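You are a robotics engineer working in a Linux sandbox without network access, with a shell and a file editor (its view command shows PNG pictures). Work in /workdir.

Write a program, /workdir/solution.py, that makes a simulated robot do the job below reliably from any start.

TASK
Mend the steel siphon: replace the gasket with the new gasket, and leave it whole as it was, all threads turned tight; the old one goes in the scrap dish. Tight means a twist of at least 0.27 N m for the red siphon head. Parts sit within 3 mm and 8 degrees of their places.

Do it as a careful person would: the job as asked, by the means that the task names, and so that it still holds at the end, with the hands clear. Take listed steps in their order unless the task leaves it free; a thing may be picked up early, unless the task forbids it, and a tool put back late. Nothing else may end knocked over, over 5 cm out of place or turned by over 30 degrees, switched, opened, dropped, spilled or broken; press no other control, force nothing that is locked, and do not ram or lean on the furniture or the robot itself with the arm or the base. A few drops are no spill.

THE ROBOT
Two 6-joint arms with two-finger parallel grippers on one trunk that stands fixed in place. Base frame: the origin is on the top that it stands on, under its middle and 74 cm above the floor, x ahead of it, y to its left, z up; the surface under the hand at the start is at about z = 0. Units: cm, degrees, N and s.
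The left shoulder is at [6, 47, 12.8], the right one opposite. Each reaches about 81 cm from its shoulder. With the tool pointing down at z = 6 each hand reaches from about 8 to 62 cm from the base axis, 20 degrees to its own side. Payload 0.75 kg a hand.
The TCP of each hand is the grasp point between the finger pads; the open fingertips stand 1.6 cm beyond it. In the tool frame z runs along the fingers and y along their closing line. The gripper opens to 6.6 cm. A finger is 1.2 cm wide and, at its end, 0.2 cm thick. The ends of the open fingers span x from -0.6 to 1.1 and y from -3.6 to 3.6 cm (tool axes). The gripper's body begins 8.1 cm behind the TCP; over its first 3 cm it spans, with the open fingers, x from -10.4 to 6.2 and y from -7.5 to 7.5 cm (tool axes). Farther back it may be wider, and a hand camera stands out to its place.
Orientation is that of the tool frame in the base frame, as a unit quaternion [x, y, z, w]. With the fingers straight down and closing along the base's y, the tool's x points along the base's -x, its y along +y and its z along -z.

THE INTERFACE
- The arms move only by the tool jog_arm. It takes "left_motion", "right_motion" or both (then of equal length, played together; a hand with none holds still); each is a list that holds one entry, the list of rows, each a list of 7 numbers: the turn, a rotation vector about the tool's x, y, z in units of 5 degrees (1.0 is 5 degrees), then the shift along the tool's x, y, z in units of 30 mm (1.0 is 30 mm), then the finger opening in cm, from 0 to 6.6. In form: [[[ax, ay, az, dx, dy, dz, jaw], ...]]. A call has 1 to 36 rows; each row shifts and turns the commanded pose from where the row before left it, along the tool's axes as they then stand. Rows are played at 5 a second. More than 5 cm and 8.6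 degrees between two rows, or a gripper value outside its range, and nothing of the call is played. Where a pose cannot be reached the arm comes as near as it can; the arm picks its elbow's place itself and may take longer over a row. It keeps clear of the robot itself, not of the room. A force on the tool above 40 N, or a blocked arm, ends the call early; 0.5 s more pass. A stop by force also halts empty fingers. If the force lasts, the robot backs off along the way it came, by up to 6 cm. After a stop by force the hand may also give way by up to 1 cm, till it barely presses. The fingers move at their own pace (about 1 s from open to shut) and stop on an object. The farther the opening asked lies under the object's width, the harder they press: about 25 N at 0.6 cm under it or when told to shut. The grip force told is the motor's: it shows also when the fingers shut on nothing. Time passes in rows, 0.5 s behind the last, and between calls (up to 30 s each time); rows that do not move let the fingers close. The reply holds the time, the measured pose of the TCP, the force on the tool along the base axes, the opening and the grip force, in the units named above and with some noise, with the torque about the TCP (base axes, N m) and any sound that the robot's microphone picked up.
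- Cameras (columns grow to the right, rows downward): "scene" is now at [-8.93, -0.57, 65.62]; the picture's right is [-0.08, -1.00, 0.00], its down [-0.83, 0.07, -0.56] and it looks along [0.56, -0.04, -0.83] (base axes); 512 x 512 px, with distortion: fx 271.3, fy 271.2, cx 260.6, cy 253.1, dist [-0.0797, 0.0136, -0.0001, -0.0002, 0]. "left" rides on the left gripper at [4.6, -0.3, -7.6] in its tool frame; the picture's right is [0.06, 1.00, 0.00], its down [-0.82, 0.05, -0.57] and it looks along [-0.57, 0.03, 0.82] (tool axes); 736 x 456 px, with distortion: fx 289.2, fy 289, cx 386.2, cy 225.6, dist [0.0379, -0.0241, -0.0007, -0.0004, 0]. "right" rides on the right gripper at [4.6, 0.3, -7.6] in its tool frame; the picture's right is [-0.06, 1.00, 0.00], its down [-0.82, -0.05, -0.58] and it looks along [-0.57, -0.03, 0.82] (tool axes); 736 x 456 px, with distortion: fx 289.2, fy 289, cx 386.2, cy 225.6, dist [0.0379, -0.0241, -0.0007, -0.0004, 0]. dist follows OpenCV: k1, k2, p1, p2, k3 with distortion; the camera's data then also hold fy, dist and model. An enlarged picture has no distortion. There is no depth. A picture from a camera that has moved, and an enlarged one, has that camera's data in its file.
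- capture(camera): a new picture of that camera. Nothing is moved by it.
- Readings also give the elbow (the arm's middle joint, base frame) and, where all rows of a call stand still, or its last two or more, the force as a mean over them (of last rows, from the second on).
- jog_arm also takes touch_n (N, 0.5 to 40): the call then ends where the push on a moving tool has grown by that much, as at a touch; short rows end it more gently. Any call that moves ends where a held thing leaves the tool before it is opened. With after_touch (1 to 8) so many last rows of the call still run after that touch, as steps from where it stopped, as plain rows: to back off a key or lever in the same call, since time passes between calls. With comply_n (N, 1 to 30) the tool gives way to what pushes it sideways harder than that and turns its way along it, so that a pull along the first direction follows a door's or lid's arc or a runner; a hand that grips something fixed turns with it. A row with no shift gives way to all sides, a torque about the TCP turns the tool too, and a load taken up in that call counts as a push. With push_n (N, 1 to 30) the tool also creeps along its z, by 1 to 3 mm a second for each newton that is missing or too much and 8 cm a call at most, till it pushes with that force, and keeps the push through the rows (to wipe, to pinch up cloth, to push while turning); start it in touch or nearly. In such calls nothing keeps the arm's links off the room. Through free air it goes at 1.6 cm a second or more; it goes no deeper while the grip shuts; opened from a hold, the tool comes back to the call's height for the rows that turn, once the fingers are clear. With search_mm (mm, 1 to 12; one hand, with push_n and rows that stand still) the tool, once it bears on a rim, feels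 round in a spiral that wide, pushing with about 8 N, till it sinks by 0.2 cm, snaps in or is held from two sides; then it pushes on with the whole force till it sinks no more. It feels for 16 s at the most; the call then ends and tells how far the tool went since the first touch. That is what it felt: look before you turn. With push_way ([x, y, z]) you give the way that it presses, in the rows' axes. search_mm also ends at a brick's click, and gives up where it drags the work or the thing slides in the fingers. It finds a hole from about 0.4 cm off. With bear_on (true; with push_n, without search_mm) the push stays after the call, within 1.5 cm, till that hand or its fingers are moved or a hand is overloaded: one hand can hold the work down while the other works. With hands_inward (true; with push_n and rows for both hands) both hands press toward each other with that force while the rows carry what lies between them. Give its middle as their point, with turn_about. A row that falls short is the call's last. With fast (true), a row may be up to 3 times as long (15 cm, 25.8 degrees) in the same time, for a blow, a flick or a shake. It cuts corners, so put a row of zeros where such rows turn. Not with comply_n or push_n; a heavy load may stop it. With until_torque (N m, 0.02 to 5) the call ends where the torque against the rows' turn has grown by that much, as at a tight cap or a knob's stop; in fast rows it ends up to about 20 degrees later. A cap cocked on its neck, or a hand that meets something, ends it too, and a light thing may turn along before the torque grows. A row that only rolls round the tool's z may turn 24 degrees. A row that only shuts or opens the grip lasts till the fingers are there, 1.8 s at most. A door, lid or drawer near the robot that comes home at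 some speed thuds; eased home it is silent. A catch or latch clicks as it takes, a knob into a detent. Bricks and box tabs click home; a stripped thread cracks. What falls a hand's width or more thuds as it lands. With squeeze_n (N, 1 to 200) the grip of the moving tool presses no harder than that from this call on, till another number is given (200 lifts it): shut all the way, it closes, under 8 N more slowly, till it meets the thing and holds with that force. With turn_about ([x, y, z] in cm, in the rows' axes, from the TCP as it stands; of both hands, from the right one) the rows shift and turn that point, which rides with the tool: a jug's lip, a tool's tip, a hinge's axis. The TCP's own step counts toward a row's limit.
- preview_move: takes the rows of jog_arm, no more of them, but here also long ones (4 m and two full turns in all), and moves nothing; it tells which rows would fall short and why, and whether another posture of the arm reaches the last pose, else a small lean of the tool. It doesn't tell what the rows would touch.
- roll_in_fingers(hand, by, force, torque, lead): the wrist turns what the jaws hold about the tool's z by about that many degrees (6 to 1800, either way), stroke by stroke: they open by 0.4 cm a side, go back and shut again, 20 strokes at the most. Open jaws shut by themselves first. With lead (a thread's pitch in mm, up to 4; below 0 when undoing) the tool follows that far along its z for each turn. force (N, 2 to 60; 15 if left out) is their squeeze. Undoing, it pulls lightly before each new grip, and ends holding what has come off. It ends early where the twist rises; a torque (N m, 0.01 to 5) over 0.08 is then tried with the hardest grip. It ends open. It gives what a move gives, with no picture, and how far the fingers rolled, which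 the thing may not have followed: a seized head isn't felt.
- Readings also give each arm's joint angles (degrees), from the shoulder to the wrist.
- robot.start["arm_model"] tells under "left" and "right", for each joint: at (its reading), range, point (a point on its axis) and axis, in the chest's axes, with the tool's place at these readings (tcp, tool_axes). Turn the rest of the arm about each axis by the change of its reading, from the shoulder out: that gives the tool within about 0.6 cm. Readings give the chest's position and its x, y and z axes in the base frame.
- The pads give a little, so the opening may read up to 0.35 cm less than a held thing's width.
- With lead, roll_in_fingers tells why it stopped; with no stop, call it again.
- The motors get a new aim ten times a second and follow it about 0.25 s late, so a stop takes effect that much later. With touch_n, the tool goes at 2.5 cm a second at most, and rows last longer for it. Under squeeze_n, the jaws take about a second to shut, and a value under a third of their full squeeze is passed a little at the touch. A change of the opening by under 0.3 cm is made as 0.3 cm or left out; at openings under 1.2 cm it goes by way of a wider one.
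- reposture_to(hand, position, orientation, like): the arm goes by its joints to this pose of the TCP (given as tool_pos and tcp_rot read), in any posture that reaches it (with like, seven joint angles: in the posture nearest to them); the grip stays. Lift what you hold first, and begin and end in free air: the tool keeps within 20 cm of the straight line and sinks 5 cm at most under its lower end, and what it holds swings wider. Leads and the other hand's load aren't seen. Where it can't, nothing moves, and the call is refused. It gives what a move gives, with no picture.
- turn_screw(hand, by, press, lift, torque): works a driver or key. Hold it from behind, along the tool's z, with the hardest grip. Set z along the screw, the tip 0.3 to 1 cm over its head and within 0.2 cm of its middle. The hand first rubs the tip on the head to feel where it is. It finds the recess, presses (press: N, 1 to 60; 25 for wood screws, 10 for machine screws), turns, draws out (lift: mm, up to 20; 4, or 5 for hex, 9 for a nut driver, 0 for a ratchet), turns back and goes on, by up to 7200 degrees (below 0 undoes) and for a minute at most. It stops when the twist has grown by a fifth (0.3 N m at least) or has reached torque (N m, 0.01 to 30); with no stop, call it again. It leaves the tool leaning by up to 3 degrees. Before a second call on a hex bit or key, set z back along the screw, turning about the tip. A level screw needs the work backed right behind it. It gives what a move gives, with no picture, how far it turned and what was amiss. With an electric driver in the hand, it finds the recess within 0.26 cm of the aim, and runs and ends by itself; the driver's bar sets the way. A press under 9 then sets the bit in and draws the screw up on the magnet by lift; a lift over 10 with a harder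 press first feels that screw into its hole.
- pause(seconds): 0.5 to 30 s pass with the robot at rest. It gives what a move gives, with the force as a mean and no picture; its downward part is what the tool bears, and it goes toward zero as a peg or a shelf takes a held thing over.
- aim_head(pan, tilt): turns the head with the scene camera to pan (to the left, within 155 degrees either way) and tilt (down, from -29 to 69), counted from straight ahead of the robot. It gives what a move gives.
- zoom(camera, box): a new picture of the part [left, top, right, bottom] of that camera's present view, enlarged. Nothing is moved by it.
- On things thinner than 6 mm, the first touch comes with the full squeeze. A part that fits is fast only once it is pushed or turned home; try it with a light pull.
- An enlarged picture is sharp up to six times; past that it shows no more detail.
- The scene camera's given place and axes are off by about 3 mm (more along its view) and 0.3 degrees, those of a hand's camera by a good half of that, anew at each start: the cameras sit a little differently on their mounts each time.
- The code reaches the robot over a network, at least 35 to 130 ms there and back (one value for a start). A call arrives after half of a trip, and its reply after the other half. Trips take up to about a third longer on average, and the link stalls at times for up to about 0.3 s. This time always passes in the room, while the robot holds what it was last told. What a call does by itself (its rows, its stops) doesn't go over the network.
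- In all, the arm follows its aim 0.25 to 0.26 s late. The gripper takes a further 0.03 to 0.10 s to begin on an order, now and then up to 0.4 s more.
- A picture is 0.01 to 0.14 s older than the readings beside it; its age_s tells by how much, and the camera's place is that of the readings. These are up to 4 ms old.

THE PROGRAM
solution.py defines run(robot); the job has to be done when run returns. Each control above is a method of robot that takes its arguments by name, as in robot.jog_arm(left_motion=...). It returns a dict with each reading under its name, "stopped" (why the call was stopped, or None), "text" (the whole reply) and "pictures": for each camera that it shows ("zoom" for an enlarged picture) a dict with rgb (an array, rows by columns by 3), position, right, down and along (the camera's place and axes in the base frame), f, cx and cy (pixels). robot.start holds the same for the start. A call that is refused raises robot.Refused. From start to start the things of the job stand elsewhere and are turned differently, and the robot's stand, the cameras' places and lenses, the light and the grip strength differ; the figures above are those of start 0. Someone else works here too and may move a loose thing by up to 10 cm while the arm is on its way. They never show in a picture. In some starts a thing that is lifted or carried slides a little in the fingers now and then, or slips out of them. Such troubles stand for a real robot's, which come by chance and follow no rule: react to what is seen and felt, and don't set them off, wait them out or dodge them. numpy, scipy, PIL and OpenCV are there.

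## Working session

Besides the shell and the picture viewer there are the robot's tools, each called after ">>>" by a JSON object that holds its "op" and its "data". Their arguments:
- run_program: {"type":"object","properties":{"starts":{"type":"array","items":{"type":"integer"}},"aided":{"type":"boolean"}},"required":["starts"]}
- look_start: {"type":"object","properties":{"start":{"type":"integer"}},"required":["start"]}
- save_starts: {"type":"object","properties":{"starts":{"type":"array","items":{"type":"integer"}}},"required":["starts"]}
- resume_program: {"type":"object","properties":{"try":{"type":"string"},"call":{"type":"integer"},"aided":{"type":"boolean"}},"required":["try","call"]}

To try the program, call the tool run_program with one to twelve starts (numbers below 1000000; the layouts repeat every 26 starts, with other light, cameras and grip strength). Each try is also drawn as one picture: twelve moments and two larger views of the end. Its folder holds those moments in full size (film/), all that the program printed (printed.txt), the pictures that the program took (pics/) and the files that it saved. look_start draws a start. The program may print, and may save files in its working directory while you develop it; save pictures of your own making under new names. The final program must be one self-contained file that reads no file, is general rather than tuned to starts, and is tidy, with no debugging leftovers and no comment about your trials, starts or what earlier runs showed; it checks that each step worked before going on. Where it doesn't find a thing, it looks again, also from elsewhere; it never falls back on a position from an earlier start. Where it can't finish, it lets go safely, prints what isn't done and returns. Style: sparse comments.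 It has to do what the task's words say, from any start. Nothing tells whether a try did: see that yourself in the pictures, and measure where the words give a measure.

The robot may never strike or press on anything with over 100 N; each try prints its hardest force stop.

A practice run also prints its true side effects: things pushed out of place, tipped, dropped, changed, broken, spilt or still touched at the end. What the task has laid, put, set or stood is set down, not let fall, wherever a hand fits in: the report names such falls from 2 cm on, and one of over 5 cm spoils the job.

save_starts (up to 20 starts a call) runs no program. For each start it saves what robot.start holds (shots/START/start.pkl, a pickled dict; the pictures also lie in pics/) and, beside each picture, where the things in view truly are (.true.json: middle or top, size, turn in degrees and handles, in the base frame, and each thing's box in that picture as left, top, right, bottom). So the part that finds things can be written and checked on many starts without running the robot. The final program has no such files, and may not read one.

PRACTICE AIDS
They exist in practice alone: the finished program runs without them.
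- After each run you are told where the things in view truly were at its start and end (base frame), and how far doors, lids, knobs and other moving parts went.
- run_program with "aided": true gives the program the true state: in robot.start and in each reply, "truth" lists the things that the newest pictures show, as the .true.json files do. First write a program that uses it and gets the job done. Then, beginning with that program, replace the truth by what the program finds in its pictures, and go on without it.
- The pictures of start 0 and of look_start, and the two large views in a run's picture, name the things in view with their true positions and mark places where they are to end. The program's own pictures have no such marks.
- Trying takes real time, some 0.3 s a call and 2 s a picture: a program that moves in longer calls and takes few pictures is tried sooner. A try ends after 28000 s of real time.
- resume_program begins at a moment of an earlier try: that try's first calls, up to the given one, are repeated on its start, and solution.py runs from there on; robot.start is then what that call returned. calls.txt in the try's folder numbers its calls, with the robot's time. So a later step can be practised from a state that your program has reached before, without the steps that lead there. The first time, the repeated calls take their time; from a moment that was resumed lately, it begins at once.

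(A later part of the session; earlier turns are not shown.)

```bash
cd /workdir; cat src/e_job.py | head -420
```

```text
PINCH = np.array([0.33, 0, 1.3])  # the place on the pads that takes a gasket's flange
CONE, SKIRT = 5.0, 2.8  # heights of the grips on the head, for turning and for carrying
FIRM, TIGHT = 0.3, 0.5  # N m beyond the drag of the free thread; a weak grip slips between the two
ON_THREAD = (0, 0, 0.1, 0, 0, 10)
IN_NECK = (0.03, 0.03, 0.1, 0, 0, 0)
GASKET_IN_HAND = (0.25, 0.05, 0.25, 3, 5, 0)
TUBE_IN_HAND = (0.2, 0.05, 0.2, 0, 4, 2)
HEAD_IN_HAND = (0.2, 0.05, 0.3, 1, 3, 4)
ALL_ROUND = np.outer(sorted(range(-168, 181, 12), key=abs), np.eye(6)[5])
SLID = np.outer([0, 0.4, 0.8, -0.4, 1.3, -0.8], np.eye(6)[2])
SLID_OR_TURNED = np.vstack([SLID, ALL_ROUND[1:7]])
NARROW = 5.2  # an opening for a gasket in a tight place


class Job(World):
    def __init__(self, robot):
        super().__init__(robot)
        self.undone, self.drag, self.retightened, self.scrapped = 0.0, [], False, False
        self.label = self.first_label = None
        self.mark = self.first_mark = None  # how the tight head is turned against the bottle's label

    def steps(self):
        return [('finding the parts', self.survey), ('taking the head off', self.take_head_off),
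                ('lifting the dip tube out', self.lift_tube), ('taking the old gasket out', self.take_old_gasket),
                ('fitting the new gasket', self.fit_new_gasket), ('putting the dip tube back', self.return_tube),
                ('putting the head on', self.put_head_on), ('tightening the head', self.tighten),
                ('putting the old gasket in the dish', self.scrap_old_gasket)]

    def survey(self):
        for arm in self.arms:
            arm.reposture(arm.q)
            arm.calibrate_camera()
        for arm in self.arms:
            self.rest(arm)
        self.link.call('aim_head', pan=8, tilt=60)
        self.head.put(self.bottle, UP * HEAD_TIGHT)
        view = self.overview()
        for thing in (self.bottle, self.head, self.dish, self.stand, self.new):
            if not self.spot(thing, view) and thing is not self.stand:
                self.find(thing)
        self.map_table(view)

    # Taking and setting down

    def grasp_pose(self, thing, R):
        if thing is self.head:
            return thing.at + UP * SKIRT, R
        return thing.at + UP * ((1.2 if thing.on else 1.05) + 0.4 * norm(R[:2, 2])) - R @ PINCH, R

    def plan_grasp(self, arm, thing, ignored=()):
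        """The best posture for a grasp, from ever wider choices."""
        if thing is self.head:
            # Only one way round lets the wrist set the head on the bottle as it stood.
            side = 180 * (abs(wrap(self.first_mark + self.label - arm.azimuth(self.bottle.p))) > 90)
            across, tilts = thing.yaw + side + np.array([0, -12, 12, -24, 24]), range(-20, 21, 5)
            choices = [(across[:1], [0], 0.8), (across, [0], 0.8), (across, tilts, 0.25), (across + 180, tilts, 0.25)]
        elif thing.on:
            choices = [(range(0, 360, 15), [0], 0.8), (range(0, 360, 5), [0], 0.25)]
        else:
            choices = [(range(0, 360, 15), range(-30, 31, 15), 0.8), (range(0, 360, 5), range(-35, 36, 5), 0.25)]
        for azimuths, tilts, least in choices:
            poses = [self.grasp_pose(thing, tool_axes(azimuth, 90 - tilt)) for azimuth in azimuths for tilt in tilts]
            with suppress(Miss):
                return self.plan(arm, poses, (thing, *ignored), self.opening(thing), least=least)
        raise Miss(f'the {arm.side} hand cannot get at the {thing.name}')

    def opening(self, thing):
        return OPEN if thing is self.head or thing.on else NARROW

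    def grasp(self, arm, thing, ignored=()):
        """Comes down on a thing, measuring it twice on the way, and shuts the fingers on it."""
        big = thing is self.head
        q = self.plan_grasp(arm, thing, ignored)
        R, planned = arm.chain.pose(q)[1], thing.at
        arm.grip(self.opening(thing))
        self.travel(arm, arm.backed(q, 10 if big else 6))
        for distance, reach in ((8 if big else 2.5, 3), (0, 1)):
            arm.settle(0.1)
            yaw = thing.yaw
            if big:
                self.gauge([arm.look()], {thing: thing.play(LOOSE)}, reach, 0.7, ALL_ROUND)
            else:
                self.gauge([arm.look()], {thing: IN_NECK if thing.on else thing.play(LOOSE)}, reach)
            if norm(thing.at - planned) > 2.5 or abs(wrap(thing.yaw - yaw)) > 20:
                raise Miss(f'the {thing.name} has been moved')
            p, R = self.grasp_pose(thing, turn(UP * (thing.yaw - yaw)) @ R)
            arm.line(p - distance * R[:, 2], R, speed=5)
        arm.settle()
        self.shut(arm, thing, 200 if big else 18)
        arm.hold(thing)
        if not big:
            thing.squash = np.diag([1, arm.gap / 3.7, 1])

    @staticmethod
    def shut(arm, thing, squeeze=200):
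        arm.grip(0, squeeze)
        if not -0.6 < arm.gap - thing.width < 0.3:
            gap = arm.gap
            arm.release()
            arm.back(3)
            raise Miss(f'the fingers shut to {gap:.1f} cm, not on the {thing.name}')

    def locate(self, thing):
        if thing.p is None or thing not in self.look_round():
            self.find(thing)

    def retrieve(self, thing, height):
        """Looks for a thing that has slipped: first at its place on the bottle, then on the table."""
        if thing.p is None:
            self.rest(self.right if thing is self.tube else self.left)
            self.look_round()
            thing.put(self.bottle, UP * height)
            if not self.spot(thing, self.overview(self.bottle.p + UP * 12, 14)):
                thing.on = thing.p = None
                self.find(thing)

    def pick(self, arm, thing):
        if arm.held is not thing:
            self.locate(thing)
            self.grasp(arm, thing)
            arm.back(6)

    def plan_carry(self, arm, place, yaws=range(0, 360, 15), **options):
        return self.plan(arm, [arm.carrying(place, yaw) for yaw in yaws], **options)

    @staticmethod
    def yaw_at(arm, q):
        """How the held thing is turned at the true joint angles q."""
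        return heading(arm.chain.pose(q)[1] @ arm.held.R[:, 0])

    def set_down(self, arm, place, q):
        thing, yaw = arm.held, self.yaw_at(arm, q)
        self.travel(arm, arm.backed(q, 6))
        arm.settle(0.1)
        spread, guesses = (HEAD_IN_HAND, SLID_OR_TURNED) if thing is self.head else (GASKET_IN_HAND, SLID)
        view = arm.look()
        self.gauge([view, self.overview(place)], {thing: spread}, 1, 0.5, guesses)
        if self.over_dish(place):
            self.gauge([view], {self.dish: self.dish.play(LOOSE)}, 1.5, 0.45)
            if norm((self.dish.p - place) * FLAT) > 2:
                raise Miss('the dish has been moved')
        arm.line(*arm.carrying(place + UP * 1.2, yaw), speed=5)
        if not arm.lower(3):
            raise Miss(f'the {thing.name} met nothing to stand on')
        thing.put(None, thing.at * FLAT + UP * place[2], thing.yaw)
        arm.release()
        arm.back(8)

    def park(self, arm, takers):
        """Sets the held thing down where the takers can get it again."""
        thing = arm.held
        self.look_round()
        for least in (1.5, 0.8):
            for place in self.free_places(arm, takers, 13 if thing is self.head else 9):
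                standing = copy(thing)
                standing.put(None, place)
                try:
                    q = self.plan_carry(arm, place, least=least)
                    for taker in set(takers) - {arm}:
                        self.plan(taker, [self.grasp_pose(standing, tool_axes(azimuth)) for azimuth in range(0, 360, 15)])
                except Miss:
                    continue
                return self.set_down(arm, place, q)
        raise Miss(f'there is no free place for the {thing.name}')

    # The thread

    def gauge_head(self, way):
        """Measures from above how far the head is undone; gives the hand's heading that leaves most to turn that way."""
        arm, head = self.left, self.head
        head.p = UP * np.clip(HEAD_TIGHT + PITCH * self.undone / 360, HEAD_TIGHT, HEAD_LOOSE)
        azimuth = arm.azimuth(head.at)
        for reach in (4, 1.5) if arm.doubt()[0] > 0.2 * MISREADING[0] else (1.5,):
            facing = azimuth + way * (wrap(way * (head.yaw - azimuth) + 35, 180) - 35)
            p = head.at + UP * 11.5
            self.travel(arm, self.plan(arm, [(p, arm.leaned(p, tool_axes(facing)))]))
            arm.settle(0.1)
            self.gauge([arm.look()], {head: ON_THREAD}, reach, 0.7, ALL_ROUND)
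        self.label = self.label_heading()
        if self.mark is None:
            self.align_scene()
            self.first_label = self.label
            self.mark = self.first_mark = head.yaw - self.label
        self.undone += wrap(head.yaw - self.label - self.mark - self.undone)
        return facing + wrap(head.yaw - facing, 180)

    def seize_head(self, way, height):
        """Grips the head across its lever for turning it that way (1 undoes); gives how far the wrist can then turn."""
        arm, head = self.left, self.head
        facing = self.gauge_head(way)
        for above in (8.5, height):
            p = head.at + UP * above
            arm.line(p, arm.leaned(p, tool_axes(facing)), speed=6)
        arm.settle()
        self.shut(arm, head)
        return 100 - way * wrap(facing - arm.azimuth(head.at))

    def turn_head(self, degrees):
        self.left.roll(degrees)
        self.head.R = turn(UP * degrees) @ self.head.R
        self.undone += degrees

    def leave_head(self):
        self.left.press(0)
        self.left.release()
        self.left.back(6.5)

    def take_head_off(self):
        """The bottle stands loose, so the hand presses it on the table whenever it turns the head."""
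        arm, head = self.left, self.head
        self.look_round()
        self.retrieve(head, HEAD_LOOSE)
        if head.on is self.bottle:
            for _ in range(12):
                if self.undone > THREAD + 5:
                    break
                stroke = min(self.seize_head(1, CONE), THREAD + 15 - self.undone)
                arm.press(20 if self.undone < 40 else 14)
                self.turn_head(stroke)
                self.leave_head()
            self.seize_head(1, SKIRT)
            start = arm.at[2]
            arm.step(UP * 0.3, speed=2)
            self.turn_head(15)
            arm.step(UP * 0.9, speed=2, rest=2)
            free = arm.at[2] > start + 0.6
            if free:
                arm.step(UP * 1.5, speed=2)
            if not free or self.bottle_lifted():
                arm.step(UP * (start - arm.goal[0][2]), speed=2)
                self.leave_head()
                self.undone -= 360
                raise Miss('the head is still on its thread')
            head.p = head.p + UP * (arm.at[2] - start)
            arm.hold(head)
            if self.tube.p is None:
                self.tube.put(self.bottle, UP * FLANGE)
                self.old.put(self.bottle, UP * SEAT)
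            arm.back(7, speed=4)
        if arm.held:
            self.park(arm, [arm])
        self.rest(arm)
        self.locate(head)

    def put_head_on(self):
        """The thread takes where the head is set down, so it is set down turned as it stood when tight."""
        arm, head = self.left, self.head
        self.retrieve(head, HEAD_LOOSE)
        if head.on is self.bottle:
            self.mark, self.undone = head.yaw - self.label_heading(), THREAD
            return
        self.locate(self.bottle)
        self.watch()
        self.label = self.label_heading()
        self.pick(arm, head)
        self.watch()
        hover = self.bottle.p + UP * (FLANGE + 5.2)
        ways = {'ignored': (self.bottle, self.tube, self.new), 'gap': arm.gap, 'watched': hover - 2 * UP}
        try:
            q = self.plan_carry(arm, hover, [self.first_mark + self.label], **ways)
        except Miss:
            q = self.plan_carry(arm, hover, **ways)
        yaw = self.yaw_at(arm, q)
        self.travel(arm, arm.raised(q, FLANGE + 9))
        for height in (FLANGE + 5.2, FLANGE + 2.0, FLANGE + 1.3):
            arm.settle()
            views = [arm.look(), self.closeup(self.right, hover - 2 * UP, 7), self.overview(hover - 2 * UP, 9)]
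            self.gauge(views, {head: HEAD_IN_HAND, self.tube: IN_NECK}, 1.2, 0.55, SLID_OR_TURNED)
            arm.line(*arm.carrying(self.bottle.p + UP * height, yaw), speed=3)
        arm.settle()
        arm.line(*arm.carrying(self.bottle.p + UP * HEAD_LOOSE, yaw), speed=2, rest=2)
        if arm.lag() < 1.2:
            arm.press(9)
        if arm.lag() > 0.6:
            arm.press(0)
            arm.back(7, speed=4)
            raise Miss('the head did not go over the dip tube')
        stroke = 100 + (arm.aim + arm.offsets)[5]
        poses = [arm.carrying(self.bottle.p + UP * HEAD_LOOSE, yaw - stroke * k / 3) for k in (1, 2, 3)]
        self.mark, self.undone, arm.held = yaw - self.label, THREAD - stroke, None
        head.put(self.bottle, UP * HEAD_LOOSE, yaw - stroke)
        for pose in poses:
            arm.line(*pose)
        self.leave_head()

    def tighten(self):
        arm = self.left
        self.rest(self.right)
        self.look_round()
        for _ in range(12):
            stroke = self.seize_head(-1, CONE)
            arm.press(20 if self.undone < stroke + 40 else 14)
            twist, firm = 0.0, 0
            while stroke > 1 and firm < 4:
                degrees = min(stroke, 4 if twist > 0.12 else np.clip(self.undone - 35, 6, 65))
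                self.turn_head(-degrees)
                stroke -= degrees
                if self.undone > 60 or not self.drag:
                    self.drag.append(arm.twist())
                twist = arm.twist() - np.median(self.drag)
                firm += 4 if twist > TIGHT else twist > FIRM
            self.leave_head()
            if firm >= 4:
                break
        else:
            raise Miss('the head did not come tight')
        self.gauge_head(-1)
        if self.undone > 100:
            self.take_head_off()
            self.put_head_on()
            raise Miss('the head jammed on its thread and was put on anew')
        if self.undone > 7 and not self.retightened:
            self.retightened = True
            raise Miss('the head is short of its tight place')
        drift = wrap(self.label - self.first_label)
        if drift > 18:
            # With its weight eased, the bottle turns back with its tight head.
            stroke = self.seize_head(-1, CONE)
            arm.press(-3)
            self.turn_head(-min(drift, stroke))
            self.leave_head()
            self.gauge_head(-1)
        self.rest(arm)

    # The dip tube, with its valve and spring

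    def closeup(self, arm, point, radius):
        return arm.look(arm.camera.carried(*arm.frame()).box(point, radius))

    def level_pose(self, short, height):
        """The right hand level, pointing at the bottle's axis from that far off."""
        R = tool_axes(self.right.azimuth(self.bottle.p) + 25, 15, 180)
        return self.bottle.p + UP * height - short * R[:, 2], R

    def go_level(self, p, R):
        q = self.right.chain.posture(p, R, LEVEL_WRIST)
        if q is None:
            raise Miss('the right hand cannot reach the bottle')
        self.go(self.right, q)

    def watch(self):
        self.go_level(*self.level_pose(15, 23.5))

    def lift_tube(self):
        arm, tube = self.right, self.tube
        self.retrieve(tube, FLANGE)
        if arm.held is not tube:
            self.look_round()
            arm.grip(OPEN)
            self.go_level(*self.level_pose(9, FLANGE + 1))
            for short, reach in ((4, 4), (0.5, 1)):
                arm.settle(0.1)
                self.gauge([arm.look()], {tube: IN_NECK}, reach)
                arm.line(*self.level_pose(short, FLANGE + 0.75), speed=4)
            arm.settle()
            self.shut(arm, tube)
            arm.hold(tube)
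            arm.step(UP * 1.5, speed=3)
        arm.step(UP * (FLANGE + 17.5 - tube.at[2]), speed=5)
        self.gauge([arm.look(), self.overview(self.bottle.p + UP * 25)], {tube: TUBE_IN_HAND, self.old: IN_NECK}, least=0.4)
        arm.swing(arm.aim - 40 * np.eye(6)[0], speed=15)

    def return_tube(self):
        arm, tube = self.right, self.tube
        self.rest(self.left)
        self.retrieve(tube, FLANGE)
        if tube.on is self.bottle:
            return
        self.look_round()
        R = self.level_pose(0, 0)[1]
        yaw = heading(R @ tube.R[:, 0])
        top = self.bottle.p + UP * (FLANGE + 15)
        q = arm.chain.posture(*arm.carrying(top + UP * 2.5, yaw), LEVEL_WRIST)
        if q is None:
            raise Miss('the right hand cannot reach the bottle')
        arm.swing(q - arm.offsets, speed=15)
        for attempt in range(5):
            arm.settle()
            views = [arm.look(), self.overview(self.bottle.p + UP * 26, 12)]
            self.gauge(views, {tube: TUBE_IN_HAND, self.new: IN_NECK}, 1.0 if attempt == 0 else 0, 0.45)
            p, R = tube.frame()
            if attempt and norm((p - 15 * R[:, 2] - self.new.at) * FLAT) < 0.1:
                break
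            arm.line(*arm.carrying(self.bottle.p + UP * (FLANGE + 15.5), yaw), speed=3)
        for depth in (0.3, 1.0, 2.5):
            arm.line(*arm.carrying(self.bottle.p + UP * (FLANGE + 15 - depth), yaw), speed=2, rest=1)
            if arm.lag() > 0.4:
                arm.step(UP * (depth + 2), speed=3)
                raise Miss('the dip tube missed the hole')
        arm.line(*arm.carrying(self.bottle.p + UP * (FLANGE + 1), yaw), speed=4)
        arm.lower(1.6)
        tube.put(self.bottle, UP * FLANGE)
        arm.release()
        arm.back(6)
        self.gauge([arm.look()], {tube: (0.05, 0.05, 0.4, 0, 0, 0)})

    # The gaskets

    def take_old_gasket(self):
        arm, old = self.left, self.old
        self.retrieve(old, SEAT)
        if old.on is self.bottle:
            self.look_round()
            self.grasp(arm, old, [self.bottle])
            start, pull = arm.at[2], 2.0
            for _ in range(24):
                # The gasket is worked out with a pull that stays under the bottle's weight.
                arm.press(-pull)
                arm.wiggle(16)
                rise = arm.at[2] - start
                if rise > 0.85:
                    arm.step(UP * 2, speed=3)
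                    break
                pull += np.clip(0.7 * (arm.told('ft_force')[2] + 4.5), -4, 2) + 2 * (rise > 0.5)
            arm.press(0)
            if rise <= 0.85 or self.bottle_lifted():
                arm.step(UP * (start + 0.3 - arm.goal[0][2]), speed=2)
                old.put(self.bottle, UP * SEAT)
```

```bash
cd /workdir; sed -n 420,560p src/e_job.py; cat src/d_world.py
```

```text
                old.put(self.bottle, UP * SEAT)
                arm.release()
                raise Miss('the old gasket did not come out')
            arm.back(4)
        if arm.held:
            self.park(arm, self.arms)

    def fit_new_gasket(self):
        arm, new = self.left, self.new
        self.retrieve(new, SEAT + 0.3)
        if new.on is not self.bottle:
            self.pick(arm, new)
            rim = self.bottle.p + UP * RIM
            q = self.plan_carry(arm, rim + UP, gap=arm.gap, watched=rim)
            yaw = self.yaw_at(arm, q)
            aside = -2.5 * unit((arm.chain.pose(q)[1] @ arm.camera.p + 0.01 * arm.chain.pose(q)[1][:, 0]) * FLAT)
            self.travel(arm, arm.chain.solve(*arm.carrying(rim + 2.5 * UP + aside, yaw), q))
            for reach, height in ((2.5, 0.7), (0, 0.3)):
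                arm.settle()
                self.gauge([arm.look(), self.overview(rim - 7 * UP, 13)], {new: GASKET_IN_HAND, self.bottle: self.bottle.play(STEADY)}, reach, 0.45)
                arm.line(*arm.carrying(self.bottle.p + UP * (RIM + height), yaw), speed=3)
            arm.settle()
            arm.line(*arm.carrying(self.bottle.p + UP * (SEAT - 0.1), yaw), speed=1.5)
            arm.wiggle(8)
            new.put(self.bottle, UP * (SEAT + 0.2))
            arm.release()
            arm.back(4)
        self.seat(new)

    def seat(self, gasket):
        """Presses a gasket home with the fingertips."""
        arm = self.left
        R = arm.chain.pose(self.plan_grasp(arm, gasket, [self.bottle]))[1]
        top = lambda height: self.bottle.p + UP * (FLANGE + height) - R @ [0.3, 0, 1.67]
        self.travel(arm, arm.chain.posture(top(3), R))
        arm.settle(0.1)
        self.gauge([arm.look()], {gasket: (0.1, 0.1, 0.3, 3, 3, 0)})
        arm.grip(2.2)
        arm.line(top(0.9), R, speed=4)
        arm.settle()
        arm.line(top(0), R, speed=2)
        for newtons in range(10, 27, 4):
            arm.press(newtons)
            if norm(arm.told('ft_force')) > 29:
                break
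        arm.press(0)
        arm.back(3)
        arm.grip(OPEN)
        gasket.put(self.bottle, UP * SEAT)
        self.gauge([arm.look(), self.overview(self.bottle.p + UP * 11, 13)], {gasket: (0.03, 0.03, 0.3, 2, 2, 0)})
        if gasket.p[2] > SEAT + 0.3:
            raise Miss('the new gasket is not home')

    def scrap_old_gasket(self):
        arm, old = self.right, self.old
        self.locate(self.dish)
        if not self.scrapped:
            if arm.held is not old:
                self.pass_over(old)
            self.pick(arm, old)
            place = self.dish.p + UP * DISH_FLOOR
            self.set_down(arm, place, self.plan_carry(arm, place))
        self.rest(arm)
        self.scrapped = self.spot(old, self.overview(self.dish.p, 10)) and self.over_dish(old.p)
        if not self.scrapped:
            raise Miss('the old gasket is not in the dish')

    def pass_over(self, thing):
        """Has the left hand bring a thing nearer if the right hand cannot get at it."""
        if not self.left.held:
            self.locate(thing)
            with suppress(Miss):
                self.plan_grasp(self.right, thing)
                return
        self.pick(self.left, thing)
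        self.park(self.left, self.arms)
        self.rest(self.left)

    # Trouble

    def recover(self):
        """Frees the hands of whatever they were working on, and brings them into open air."""
        for arm in self.arms:
            with suppress(Miss):
                if arm.load.any():
                    arm.press(0)
                if not arm.held and arm.gap < OPEN - 0.3:
                    arm.release()
                    arm.back(4)
                arm.line(*arm.chain.pose(arm.raised(arm.aim + arm.offsets, TRAVEL_HEIGHT)), speed=6)
                arm.reposture(arm.q)
            arm.gauged_at = None
        for arm in self.arms:
            with suppress(Miss):
                if not arm.held:
                    self.rest(arm)

    def give_up(self):
        if self.left.held:
            with suppress(Miss):
                self.park(self.left, [self.left])
        with suppress(Miss):
            if self.right.held is self.tube:
                self.return_tube()
            elif self.right.held:
                self.park(self.right, [self.right])
        for arm in self.arms:
            with suppress(Miss):
                self.rest(arm)


def run(robot):
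    job = Job(robot)
    steps = job.steps()
    for done, (name, step) in enumerate(steps):
        for _ in range(5):
            try:
                step()
                break
            except Miss as miss:
                print(f'While {name}: {miss}.')
                job.recover()
        else:
            job.give_up()
            print('Not done:', ', '.join(name for name, _ in steps[done:]) + '.')
            return
    print('The gasket is replaced, the head is tight and the old gasket is in the dish.')


LOOSE, STEADY = 1.0, 0.3  # how far a thing on the table may be from where it was seen
SCENE = (0.2,) * 6
TRAVEL_HEIGHT = 31.0
LEVEL_WRIST = (-80, -35)  # forearm roll and wrist bend for a level hand with its camera on top


class World:
    """Knows where the things are, measures them in pictures and finds free ways between them."""

    def __init__(self, robot):
        self.link = Link(robot)
        self.left, self.right = self.arms = self.link.arms
        self.bottle = Thing('bottle', BOTTLE, ('blue', 0, 5, 50))
        self.head = Thing('head', HEAD, ('red', 4, 12, 50), range(0, 360, 30), width=5.1)
        self.tube = Thing('dip tube', TUBE, width=3.5)
        self.old = Thing('old gasket', [gasket_shape('grey')], ('grey', 1.2, 4, 20), width=3.2)
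        self.new = Thing('new gasket', [gasket_shape('red')], ('red', 1.2, 4, 20), width=3.2)
        self.stand = Thing('tube stand', STAND, ('wood', 2, 30, 120))
        self.dish = Thing('scrap dish', DISH, ('blue', 1.5, 70, 220), range(0, 180, 30))
        self.things = [self.bottle, self.head, self.tube, self.old, self.new, self.stand, self.dish]
        self.fixtures = [(shape, np.zeros(3), EYE) for shape in MAST]
        self.fixtures += [(ARM_BASE, arm.chain.points[0] * FLAT, EYE) for arm in self.arms]
        self.clutter = self.bare = np.zeros((0, 3))
        self.scene, self.scene_error = View(robot.start['pictures']['scene']), np.zeros(3)

    def known(self):
        return [thing for thing in self.things if thing.p is not None]

    def overview(self, point=None, radius=14):
        """A picture of the scene camera, enlarged around a point if one is given."""
        view = self.link.picture('scene', None if point is None else self.scene.box(point, radius))
        view.p = view.p - self.scene_error
        if point is None:
            self.scene = view
        return view

    def match(self, views, things, sought, spreads, reach, guess=np.zeros(6)):
        """Fits the poses in `spreads` to pictures; gives their changes and the worst agreement among the sought.

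        The search begins with the first sought thing shifted and turned by `guess`.
        """
        owners = [thing for thing in things for _ in thing.shapes]
        robot = {arm: arm.bodies(arm.q + arm.offsets, arm.gap) for arm in self.arms}
        covers = [[body for arm in self.arms if arm is not view.arm for body in robot[arm]] for view in views]
        guess = np.outer([owner is next(iter(sought)) for owner in spreads], guess)

        def model(x):
            changes = dict(zip(spreads, guess + x.reshape(-1, 6)))
            bodies = [body for thing in things for body in thing.bodies(changes)]
            return [(view.arm.placed(view, changes.get(view.arm, 0)) if view.arm else view.shifted(changes.get(view, np.zeros(6))),
                     bodies + cover) for view, cover in zip(views, covers)]

        spread = np.concatenate(list(spreads.values()), dtype=float)
        groups = {thing: [k for k, owner in enumerate(owners) if owner is thing] for thing in things}
        x = rough_fit(model, spread, [groups[thing] for thing in things if thing in spreads], reach) if reach else None
        x, agreeing, wanted = fit(model, spread, x=x)
        agreement = min(agreeing[groups[thing]].sum() / max(wanted[groups[thing]].sum(), 14) for thing in sought)
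        return dict(zip(spreads, guess + x.reshape(-1, 6))), agreement

    def gauge(self, views, sought, reach=1.0, least=0.55, guesses=(np.zeros(6),)):
        """Measures the sought things (thing: spread), and with them the arms' offsets."""
        spreads = {thing: thing.play(STEADY) for thing in self.known() if thing.on is None}
        spreads.update({thing.on: thing.on.doubt() for thing in sought if thing.on in self.arms})
        for view in views:
            spreads[view.arm or view] = view.arm.doubt() if view.arm else SCENE
        best = None, 0
        for guess in guesses:
            match = self.match(views, self.known(), sought, {**spreads, **sought}, reach, guess)
            if best[0] is None or match[1] > best[1] + 0.03:
                best = match
            if best[1] > 0.78:
                break
        if best[1] < least:
            raise Miss(f'the {" and the ".join(thing.name for thing in sought)} did not show as expected')
        for owner, change in best[0].items():
            if owner not in views:
                owner.adopt(change)

    def spot(self, thing, view):
        """Looks for a thing all over one picture."""
        before, best = (thing.on, thing.p, thing.R), (-np.inf, None, None)
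        others = [other for other in self.known() if other is not thing]
        for p in [thing.p] if thing.on else self.candidates(thing, view, others):
            moved = 0 if before[1] is None else norm(p - before[1])
            for yaw in thing.yaws:
                thing.put(thing.on, p, yaw)
                spreads = {thing: (0, 0, 0, 0, 0, 15), view: SCENE} if thing.on else {thing: thing.play(LOOSE)}
                changes, agreement = self.match([view], [thing] + others, [thing], spreads, 0 if thing.on else 2.5)
                if agreement > 0.7 and agreement - 0.005 * moved > best[0]:
                    thing.adopt(changes[thing])
                    best = agreement - 0.005 * moved, thing.p, thing.R
        thing.on, thing.p, thing.R = before if best[1] is None else (thing.on, *best[1:])
        return best[1] is not None

    def candidates(self, thing, view, others):
        """Places within reach where a patch of the thing's colour shows that nothing else accounts for."""
        view = view.arm.placed(view) if view.arm else view
        others = [other for other in others if other is not self.dish and other.on is not thing]
        bodies = self.fixtures + [body for other in others for body in other.bodies()]
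        for patch in view.blobs(*thing.patch):
            p = patch * FLAT + UP * DISH_FLOOR * (thing is not self.dish and self.over_dish(patch))
            near = p[0] > -12 and min(norm((p - arm.chain.shoulder) * FLAT) for arm in self.arms) < 72
            bare = not np.any(np.linalg.norm(self.clutter - p, axis=1) < 2)
            covered = stuff_at(view, bodies, view.project([patch]))[1][0] < norm(patch - view.p)
            if near and bare and not covered and all(norm(p - other.p) > 3.2 for other in others if other.on is None):
                yield p

    def over_dish(self, p):
        return self.dish.p is not None and bool(np.all(abs((p - self.dish.p) @ self.dish.R)[:2] < (6, 4.5)))

    def viewpoints(self):
        yield self.overview()
        free = [arm for arm in self.arms if arm.held is not self.tube]
        for arm in free:
            self.rest(arm)
        yield self.overview()
        if self.bottle.p is not None:
            yield self.overview(self.bottle.p, 25)
        for arm in free:
            inward = -np.sign(arm.chain.shoulder[1])
            for distance, azimuth in ((42, 45), (42, 75), (26, 75), (26, 30)):
                p = arm.chain.shoulder * FLAT + distance * toward(inward * azimuth) + UP * TRAVEL_HEIGHT
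                with suppress(Miss):
                    self.travel(arm, self.plan(arm, [(p, tool_axes(inward * azimuth))]))
                    yield arm.look()
            self.rest(arm)

    def find(self, thing):
        """Looks for a thing with the scene camera, and then from above with the hands' cameras."""
        for view in self.viewpoints():
            if self.spot(thing, view):
                if view.arm:
                    with suppress(Miss):
                        self.gauge([view], {thing: thing.play(3 * LOOSE)}, 4)
                    self.rest(view.arm)
                return
        raise Miss(f'the {thing.name} was not found')

    def look_round(self):
        """Notes what has been moved on the table; gives the things that were seen."""
        view, seen = self.overview(), []
        for thing in self.known():
            if thing.on is None:
                agreement = self.match([view], self.known(), [thing], {thing: thing.play(STEADY), view: SCENE}, 0)[1]
                if agreement > 0.7 or self.spot(thing, view):
                    seen.append(thing)
        return seen

    def sight_bottle(self, spread):
        """A close view of the bottle from the scene camera, and how far from its known place it shows there."""
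        view = self.overview(self.bottle.p + UP * 8)
        changes, agreement = self.match([view], self.known(), [self.bottle], {self.bottle: spread}, 2.0)
        if agreement < 0.4:
            raise Miss('the bottle did not show as expected')
        return view, changes[self.bottle][:3]

    def align_scene(self):
        """Shifts the scene camera, and what it has found, to agree with where a hand has measured the bottle."""
        shift = self.sight_bottle(self.bottle.play(LOOSE))[1]
        self.scene_error = self.scene_error + shift
        for thing in self.known():
            if thing.on is None and thing is not self.bottle:
                thing.p = thing.p - shift

    def bottle_lifted(self):
        """Whether the bottle has come up with what was lifted off it."""
        return self.sight_bottle((0.15, 0.15, 2, 0, 0, 0))[1][2] > 1.2

    def label_heading(self):
        """Which way the bottle's label faces; a hand may hide one end of it."""
        view, shift = self.sight_bottle(self.bottle.play(LOOSE))
        view = view.moved(view.p - shift, view.R)
        angles = heading(view.p - self.bottle.p) + np.arange(-70, 71)
        points = [[self.bottle.p + 5.22 * toward(angle) + UP * z for z in np.arange(5, 10, 0.25)] for angle in angles]
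        u, v = np.clip(view.project(points).round().astype(int), 0, view.size - 1).T
        blue, seen = view.mask('blue')[v, u].mean(0) > 0.25, view.mask('black')[v, u].mean(0) < 0.3
        middles = np.arange(angles[0] - 30, angles[-1] + 30)
        misfit = ((abs(angles - middles[:, None]) < LABEL / 2) != blue) @ seen.astype(int)
        best = middles[misfit <= misfit.min() + 1]
        if (blue & seen).sum() < 20 or np.ptp(best) > 12:
            raise Miss("the bottle's label did not show")
        return best.mean()

    def map_table(self, view):
        """Notes where the table is seen to be bare, and where something stands that is not among the known things."""
        light, block = view.smooth.mean(2), lambda size: np.ones((size, size), np.uint8)
        dark = (view.smooth / view.table).max(2) < 0.5
        robot = cv2.dilate(cv2.morphologyEx(dark.astype(np.uint8), cv2.MORPH_OPEN, block(7)), block(17)) > 0
        edges = cv2.erode(light, block(5)) < 0.72 * cv2.dilate(light, block(5))
        lines = light < 0.87 * cv2.morphologyEx(light, cv2.MORPH_CLOSE, block(7))
        edges, lines = (cv2.dilate(mask.astype(np.uint8), block(7)) > 0 for mask in (edges, lines))
        cells = np.mgrid[-12:66:1.5, -66:72:1.5, 0:1].reshape(3, -1).T
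        uv = view.project(cells)
        bodies = [body for thing in self.known() for body in thing.bodies()]
        near = np.vstack([np.zeros(2)] + [size * toward(angle)[:2] for size in (4, 8, 12) for angle in range(0, 360, 45)])
        u, v = np.clip(uv.round().astype(int), 0, view.size - 1).T
        unseen = robot[v, u] | ~view.shows(uv) | np.any([stuff_at(view, bodies, uv + d)[0] != '' for d in near], axis=0)
        self.clutter, self.bare = cells[lines[v, u] & ~unseen], cells[~edges[v, u] & ~unseen]

    def obstacles(self, arm, ignored=()):
        """Points on everything that an arm has to keep clear of."""
        other = self.right if arm is self.left else self.left
        bodies = self.fixtures + other.bodies(other.q + other.offsets, other.gap)
        bodies += [body for thing in self.known() if thing not in ignored and thing.on is not arm for body in thing.bodies()]
        return np.vstack([surface(bodies)] + [self.clutter + UP * z for z in (2, 8, 14, 20, 26)])

    @staticmethod
    def clearance(arm, q, gap, points):
        bodies = arm.bodies(q, gap)[:-1]
        over_table = min((shape.corners @ axes.T + p)[:, 2].min() for shape, p, axes in bodies[2:])
        points = points[np.linalg.norm(points - bodies[0][1], axis=1) < 45]
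        return min(over_table + 0.5, *(shape.distance((points - p) @ axes) for shape, p, axes in bodies))

    def plan(self, arm, poses, ignored=(), gap=OPEN, watched=None, least=0.8):
        """The true joint angles for the best of some poses: roomy, upright, and leaving a point in the scene camera's view."""
        points, ranked, best = self.obstacles(arm, ignored), [], (-np.inf, None)
        for p, R in poses:
            q = arm.chain.posture(p, R)
            if q is None or q[4] < 15 or abs(q[5]) > 135:
                continue
            cost = abs(q[5]) / 120 + abs(q[3]) / 60 + 5 * np.sqrt(max(1 + R[2, 2], 0))
            if watched is not None:
                uv = self.scene.project([watched + 2 * toward(angle) + UP * z for angle in range(0, 360, 60) for z in (-2, 0, 2)])
                cost += 4 * np.mean(stuff_at(self.scene, arm.bodies(arm.backed(q, 2), gap), uv)[0] != '')
            room = self.clearance(arm, q, gap, points)
            if room > least:
                ranked.append((min(room, 3.5) - cost, cost, q))
        for score, cost, q in sorted(ranked, key=lambda entry: -entry[0]):
            if score <= best[0]:
                break
            above = arm.backed(q, 6)
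            way = [q, arm.backed(q, 3)] + [arm.raised(above, z) for z in np.linspace(0, TRAVEL_HEIGHT, 8)]
            room = min(self.clearance(arm, step, gap, points) for step in way)
            if room > least and min(room, 3.5) - cost > best[0]:
                best = min(room, 3.5) - cost, q
        if best[1] is None:
            raise Miss(f'the {arm.side} hand has no free way to its goal')
        return best[1]

    def free_places(self, arm, takers, room):
        """Bare places on the table, those with most room and in easy reach of the takers first."""
        cells = self.bare[(self.bare[:, 0] > 3) & (abs(self.bare[:, 1]) < 50)]
        free = KDTree(self.obstacles(arm)[:, :2][self.obstacles(arm)[:, 2] < 19]).query(cells[:, :2])[0]
        score = np.minimum(free, room)
        for taker in takers:
            distance = np.linalg.norm((cells - taker.chain.shoulder) * FLAT, axis=1)
            easy = 42 if len(takers) == 1 else 52
            score -= (0.4 if taker is arm else 0.2) * np.maximum(distance - easy, 0) + 0.4 * np.maximum(28 - distance, 0)
        score -= 0.02 * np.linalg.norm(cells - self.bottle.p, axis=1) + 100 * (free < 0.55 * room)
        for _ in range(12):
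            if score.max() < -50:
                break
            place = cells[np.argmax(score)]
            yield place
            score[np.linalg.norm(cells - place, axis=1) < 3.5] = -100

    def travel(self, arm, q):
        """Goes up, over everything and down to the true joint angles q."""
        start, end = arm.raised(arm.aim + arm.offsets, TRAVEL_HEIGHT), arm.raised(q, TRAVEL_HEIGHT)
        arm.line(*arm.chain.pose(start))
        if start[4] * end[4] < 0:
            arm.swing(self.folded(arm, start[4] < 0) - arm.offsets)
            arm.reposture(self.folded(arm, end[4] < 0) - arm.offsets)
        arm.swing(end - arm.offsets)
        arm.line(*arm.chain.pose(q))

    @staticmethod
    def folded(arm, level=False):
        """The arm's place of rest ahead of its shoulder, with the hand pointing down or level."""
        p = arm.chain.shoulder * FLAT + UP * 34
        if level:
            return arm.chain.posture(p + 38 * toward(15), tool_axes(40, 15, 180), LEVEL_WRIST)
        return arm.chain.posture(p + 24 * toward(0), tool_axes(0))

    def go(self, arm, q):
        if np.abs(q - arm.aim - arm.offsets).max() > 5:
            self.travel(arm, q)

    def rest(self, arm):
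        self.go(arm, self.folded(arm))
```

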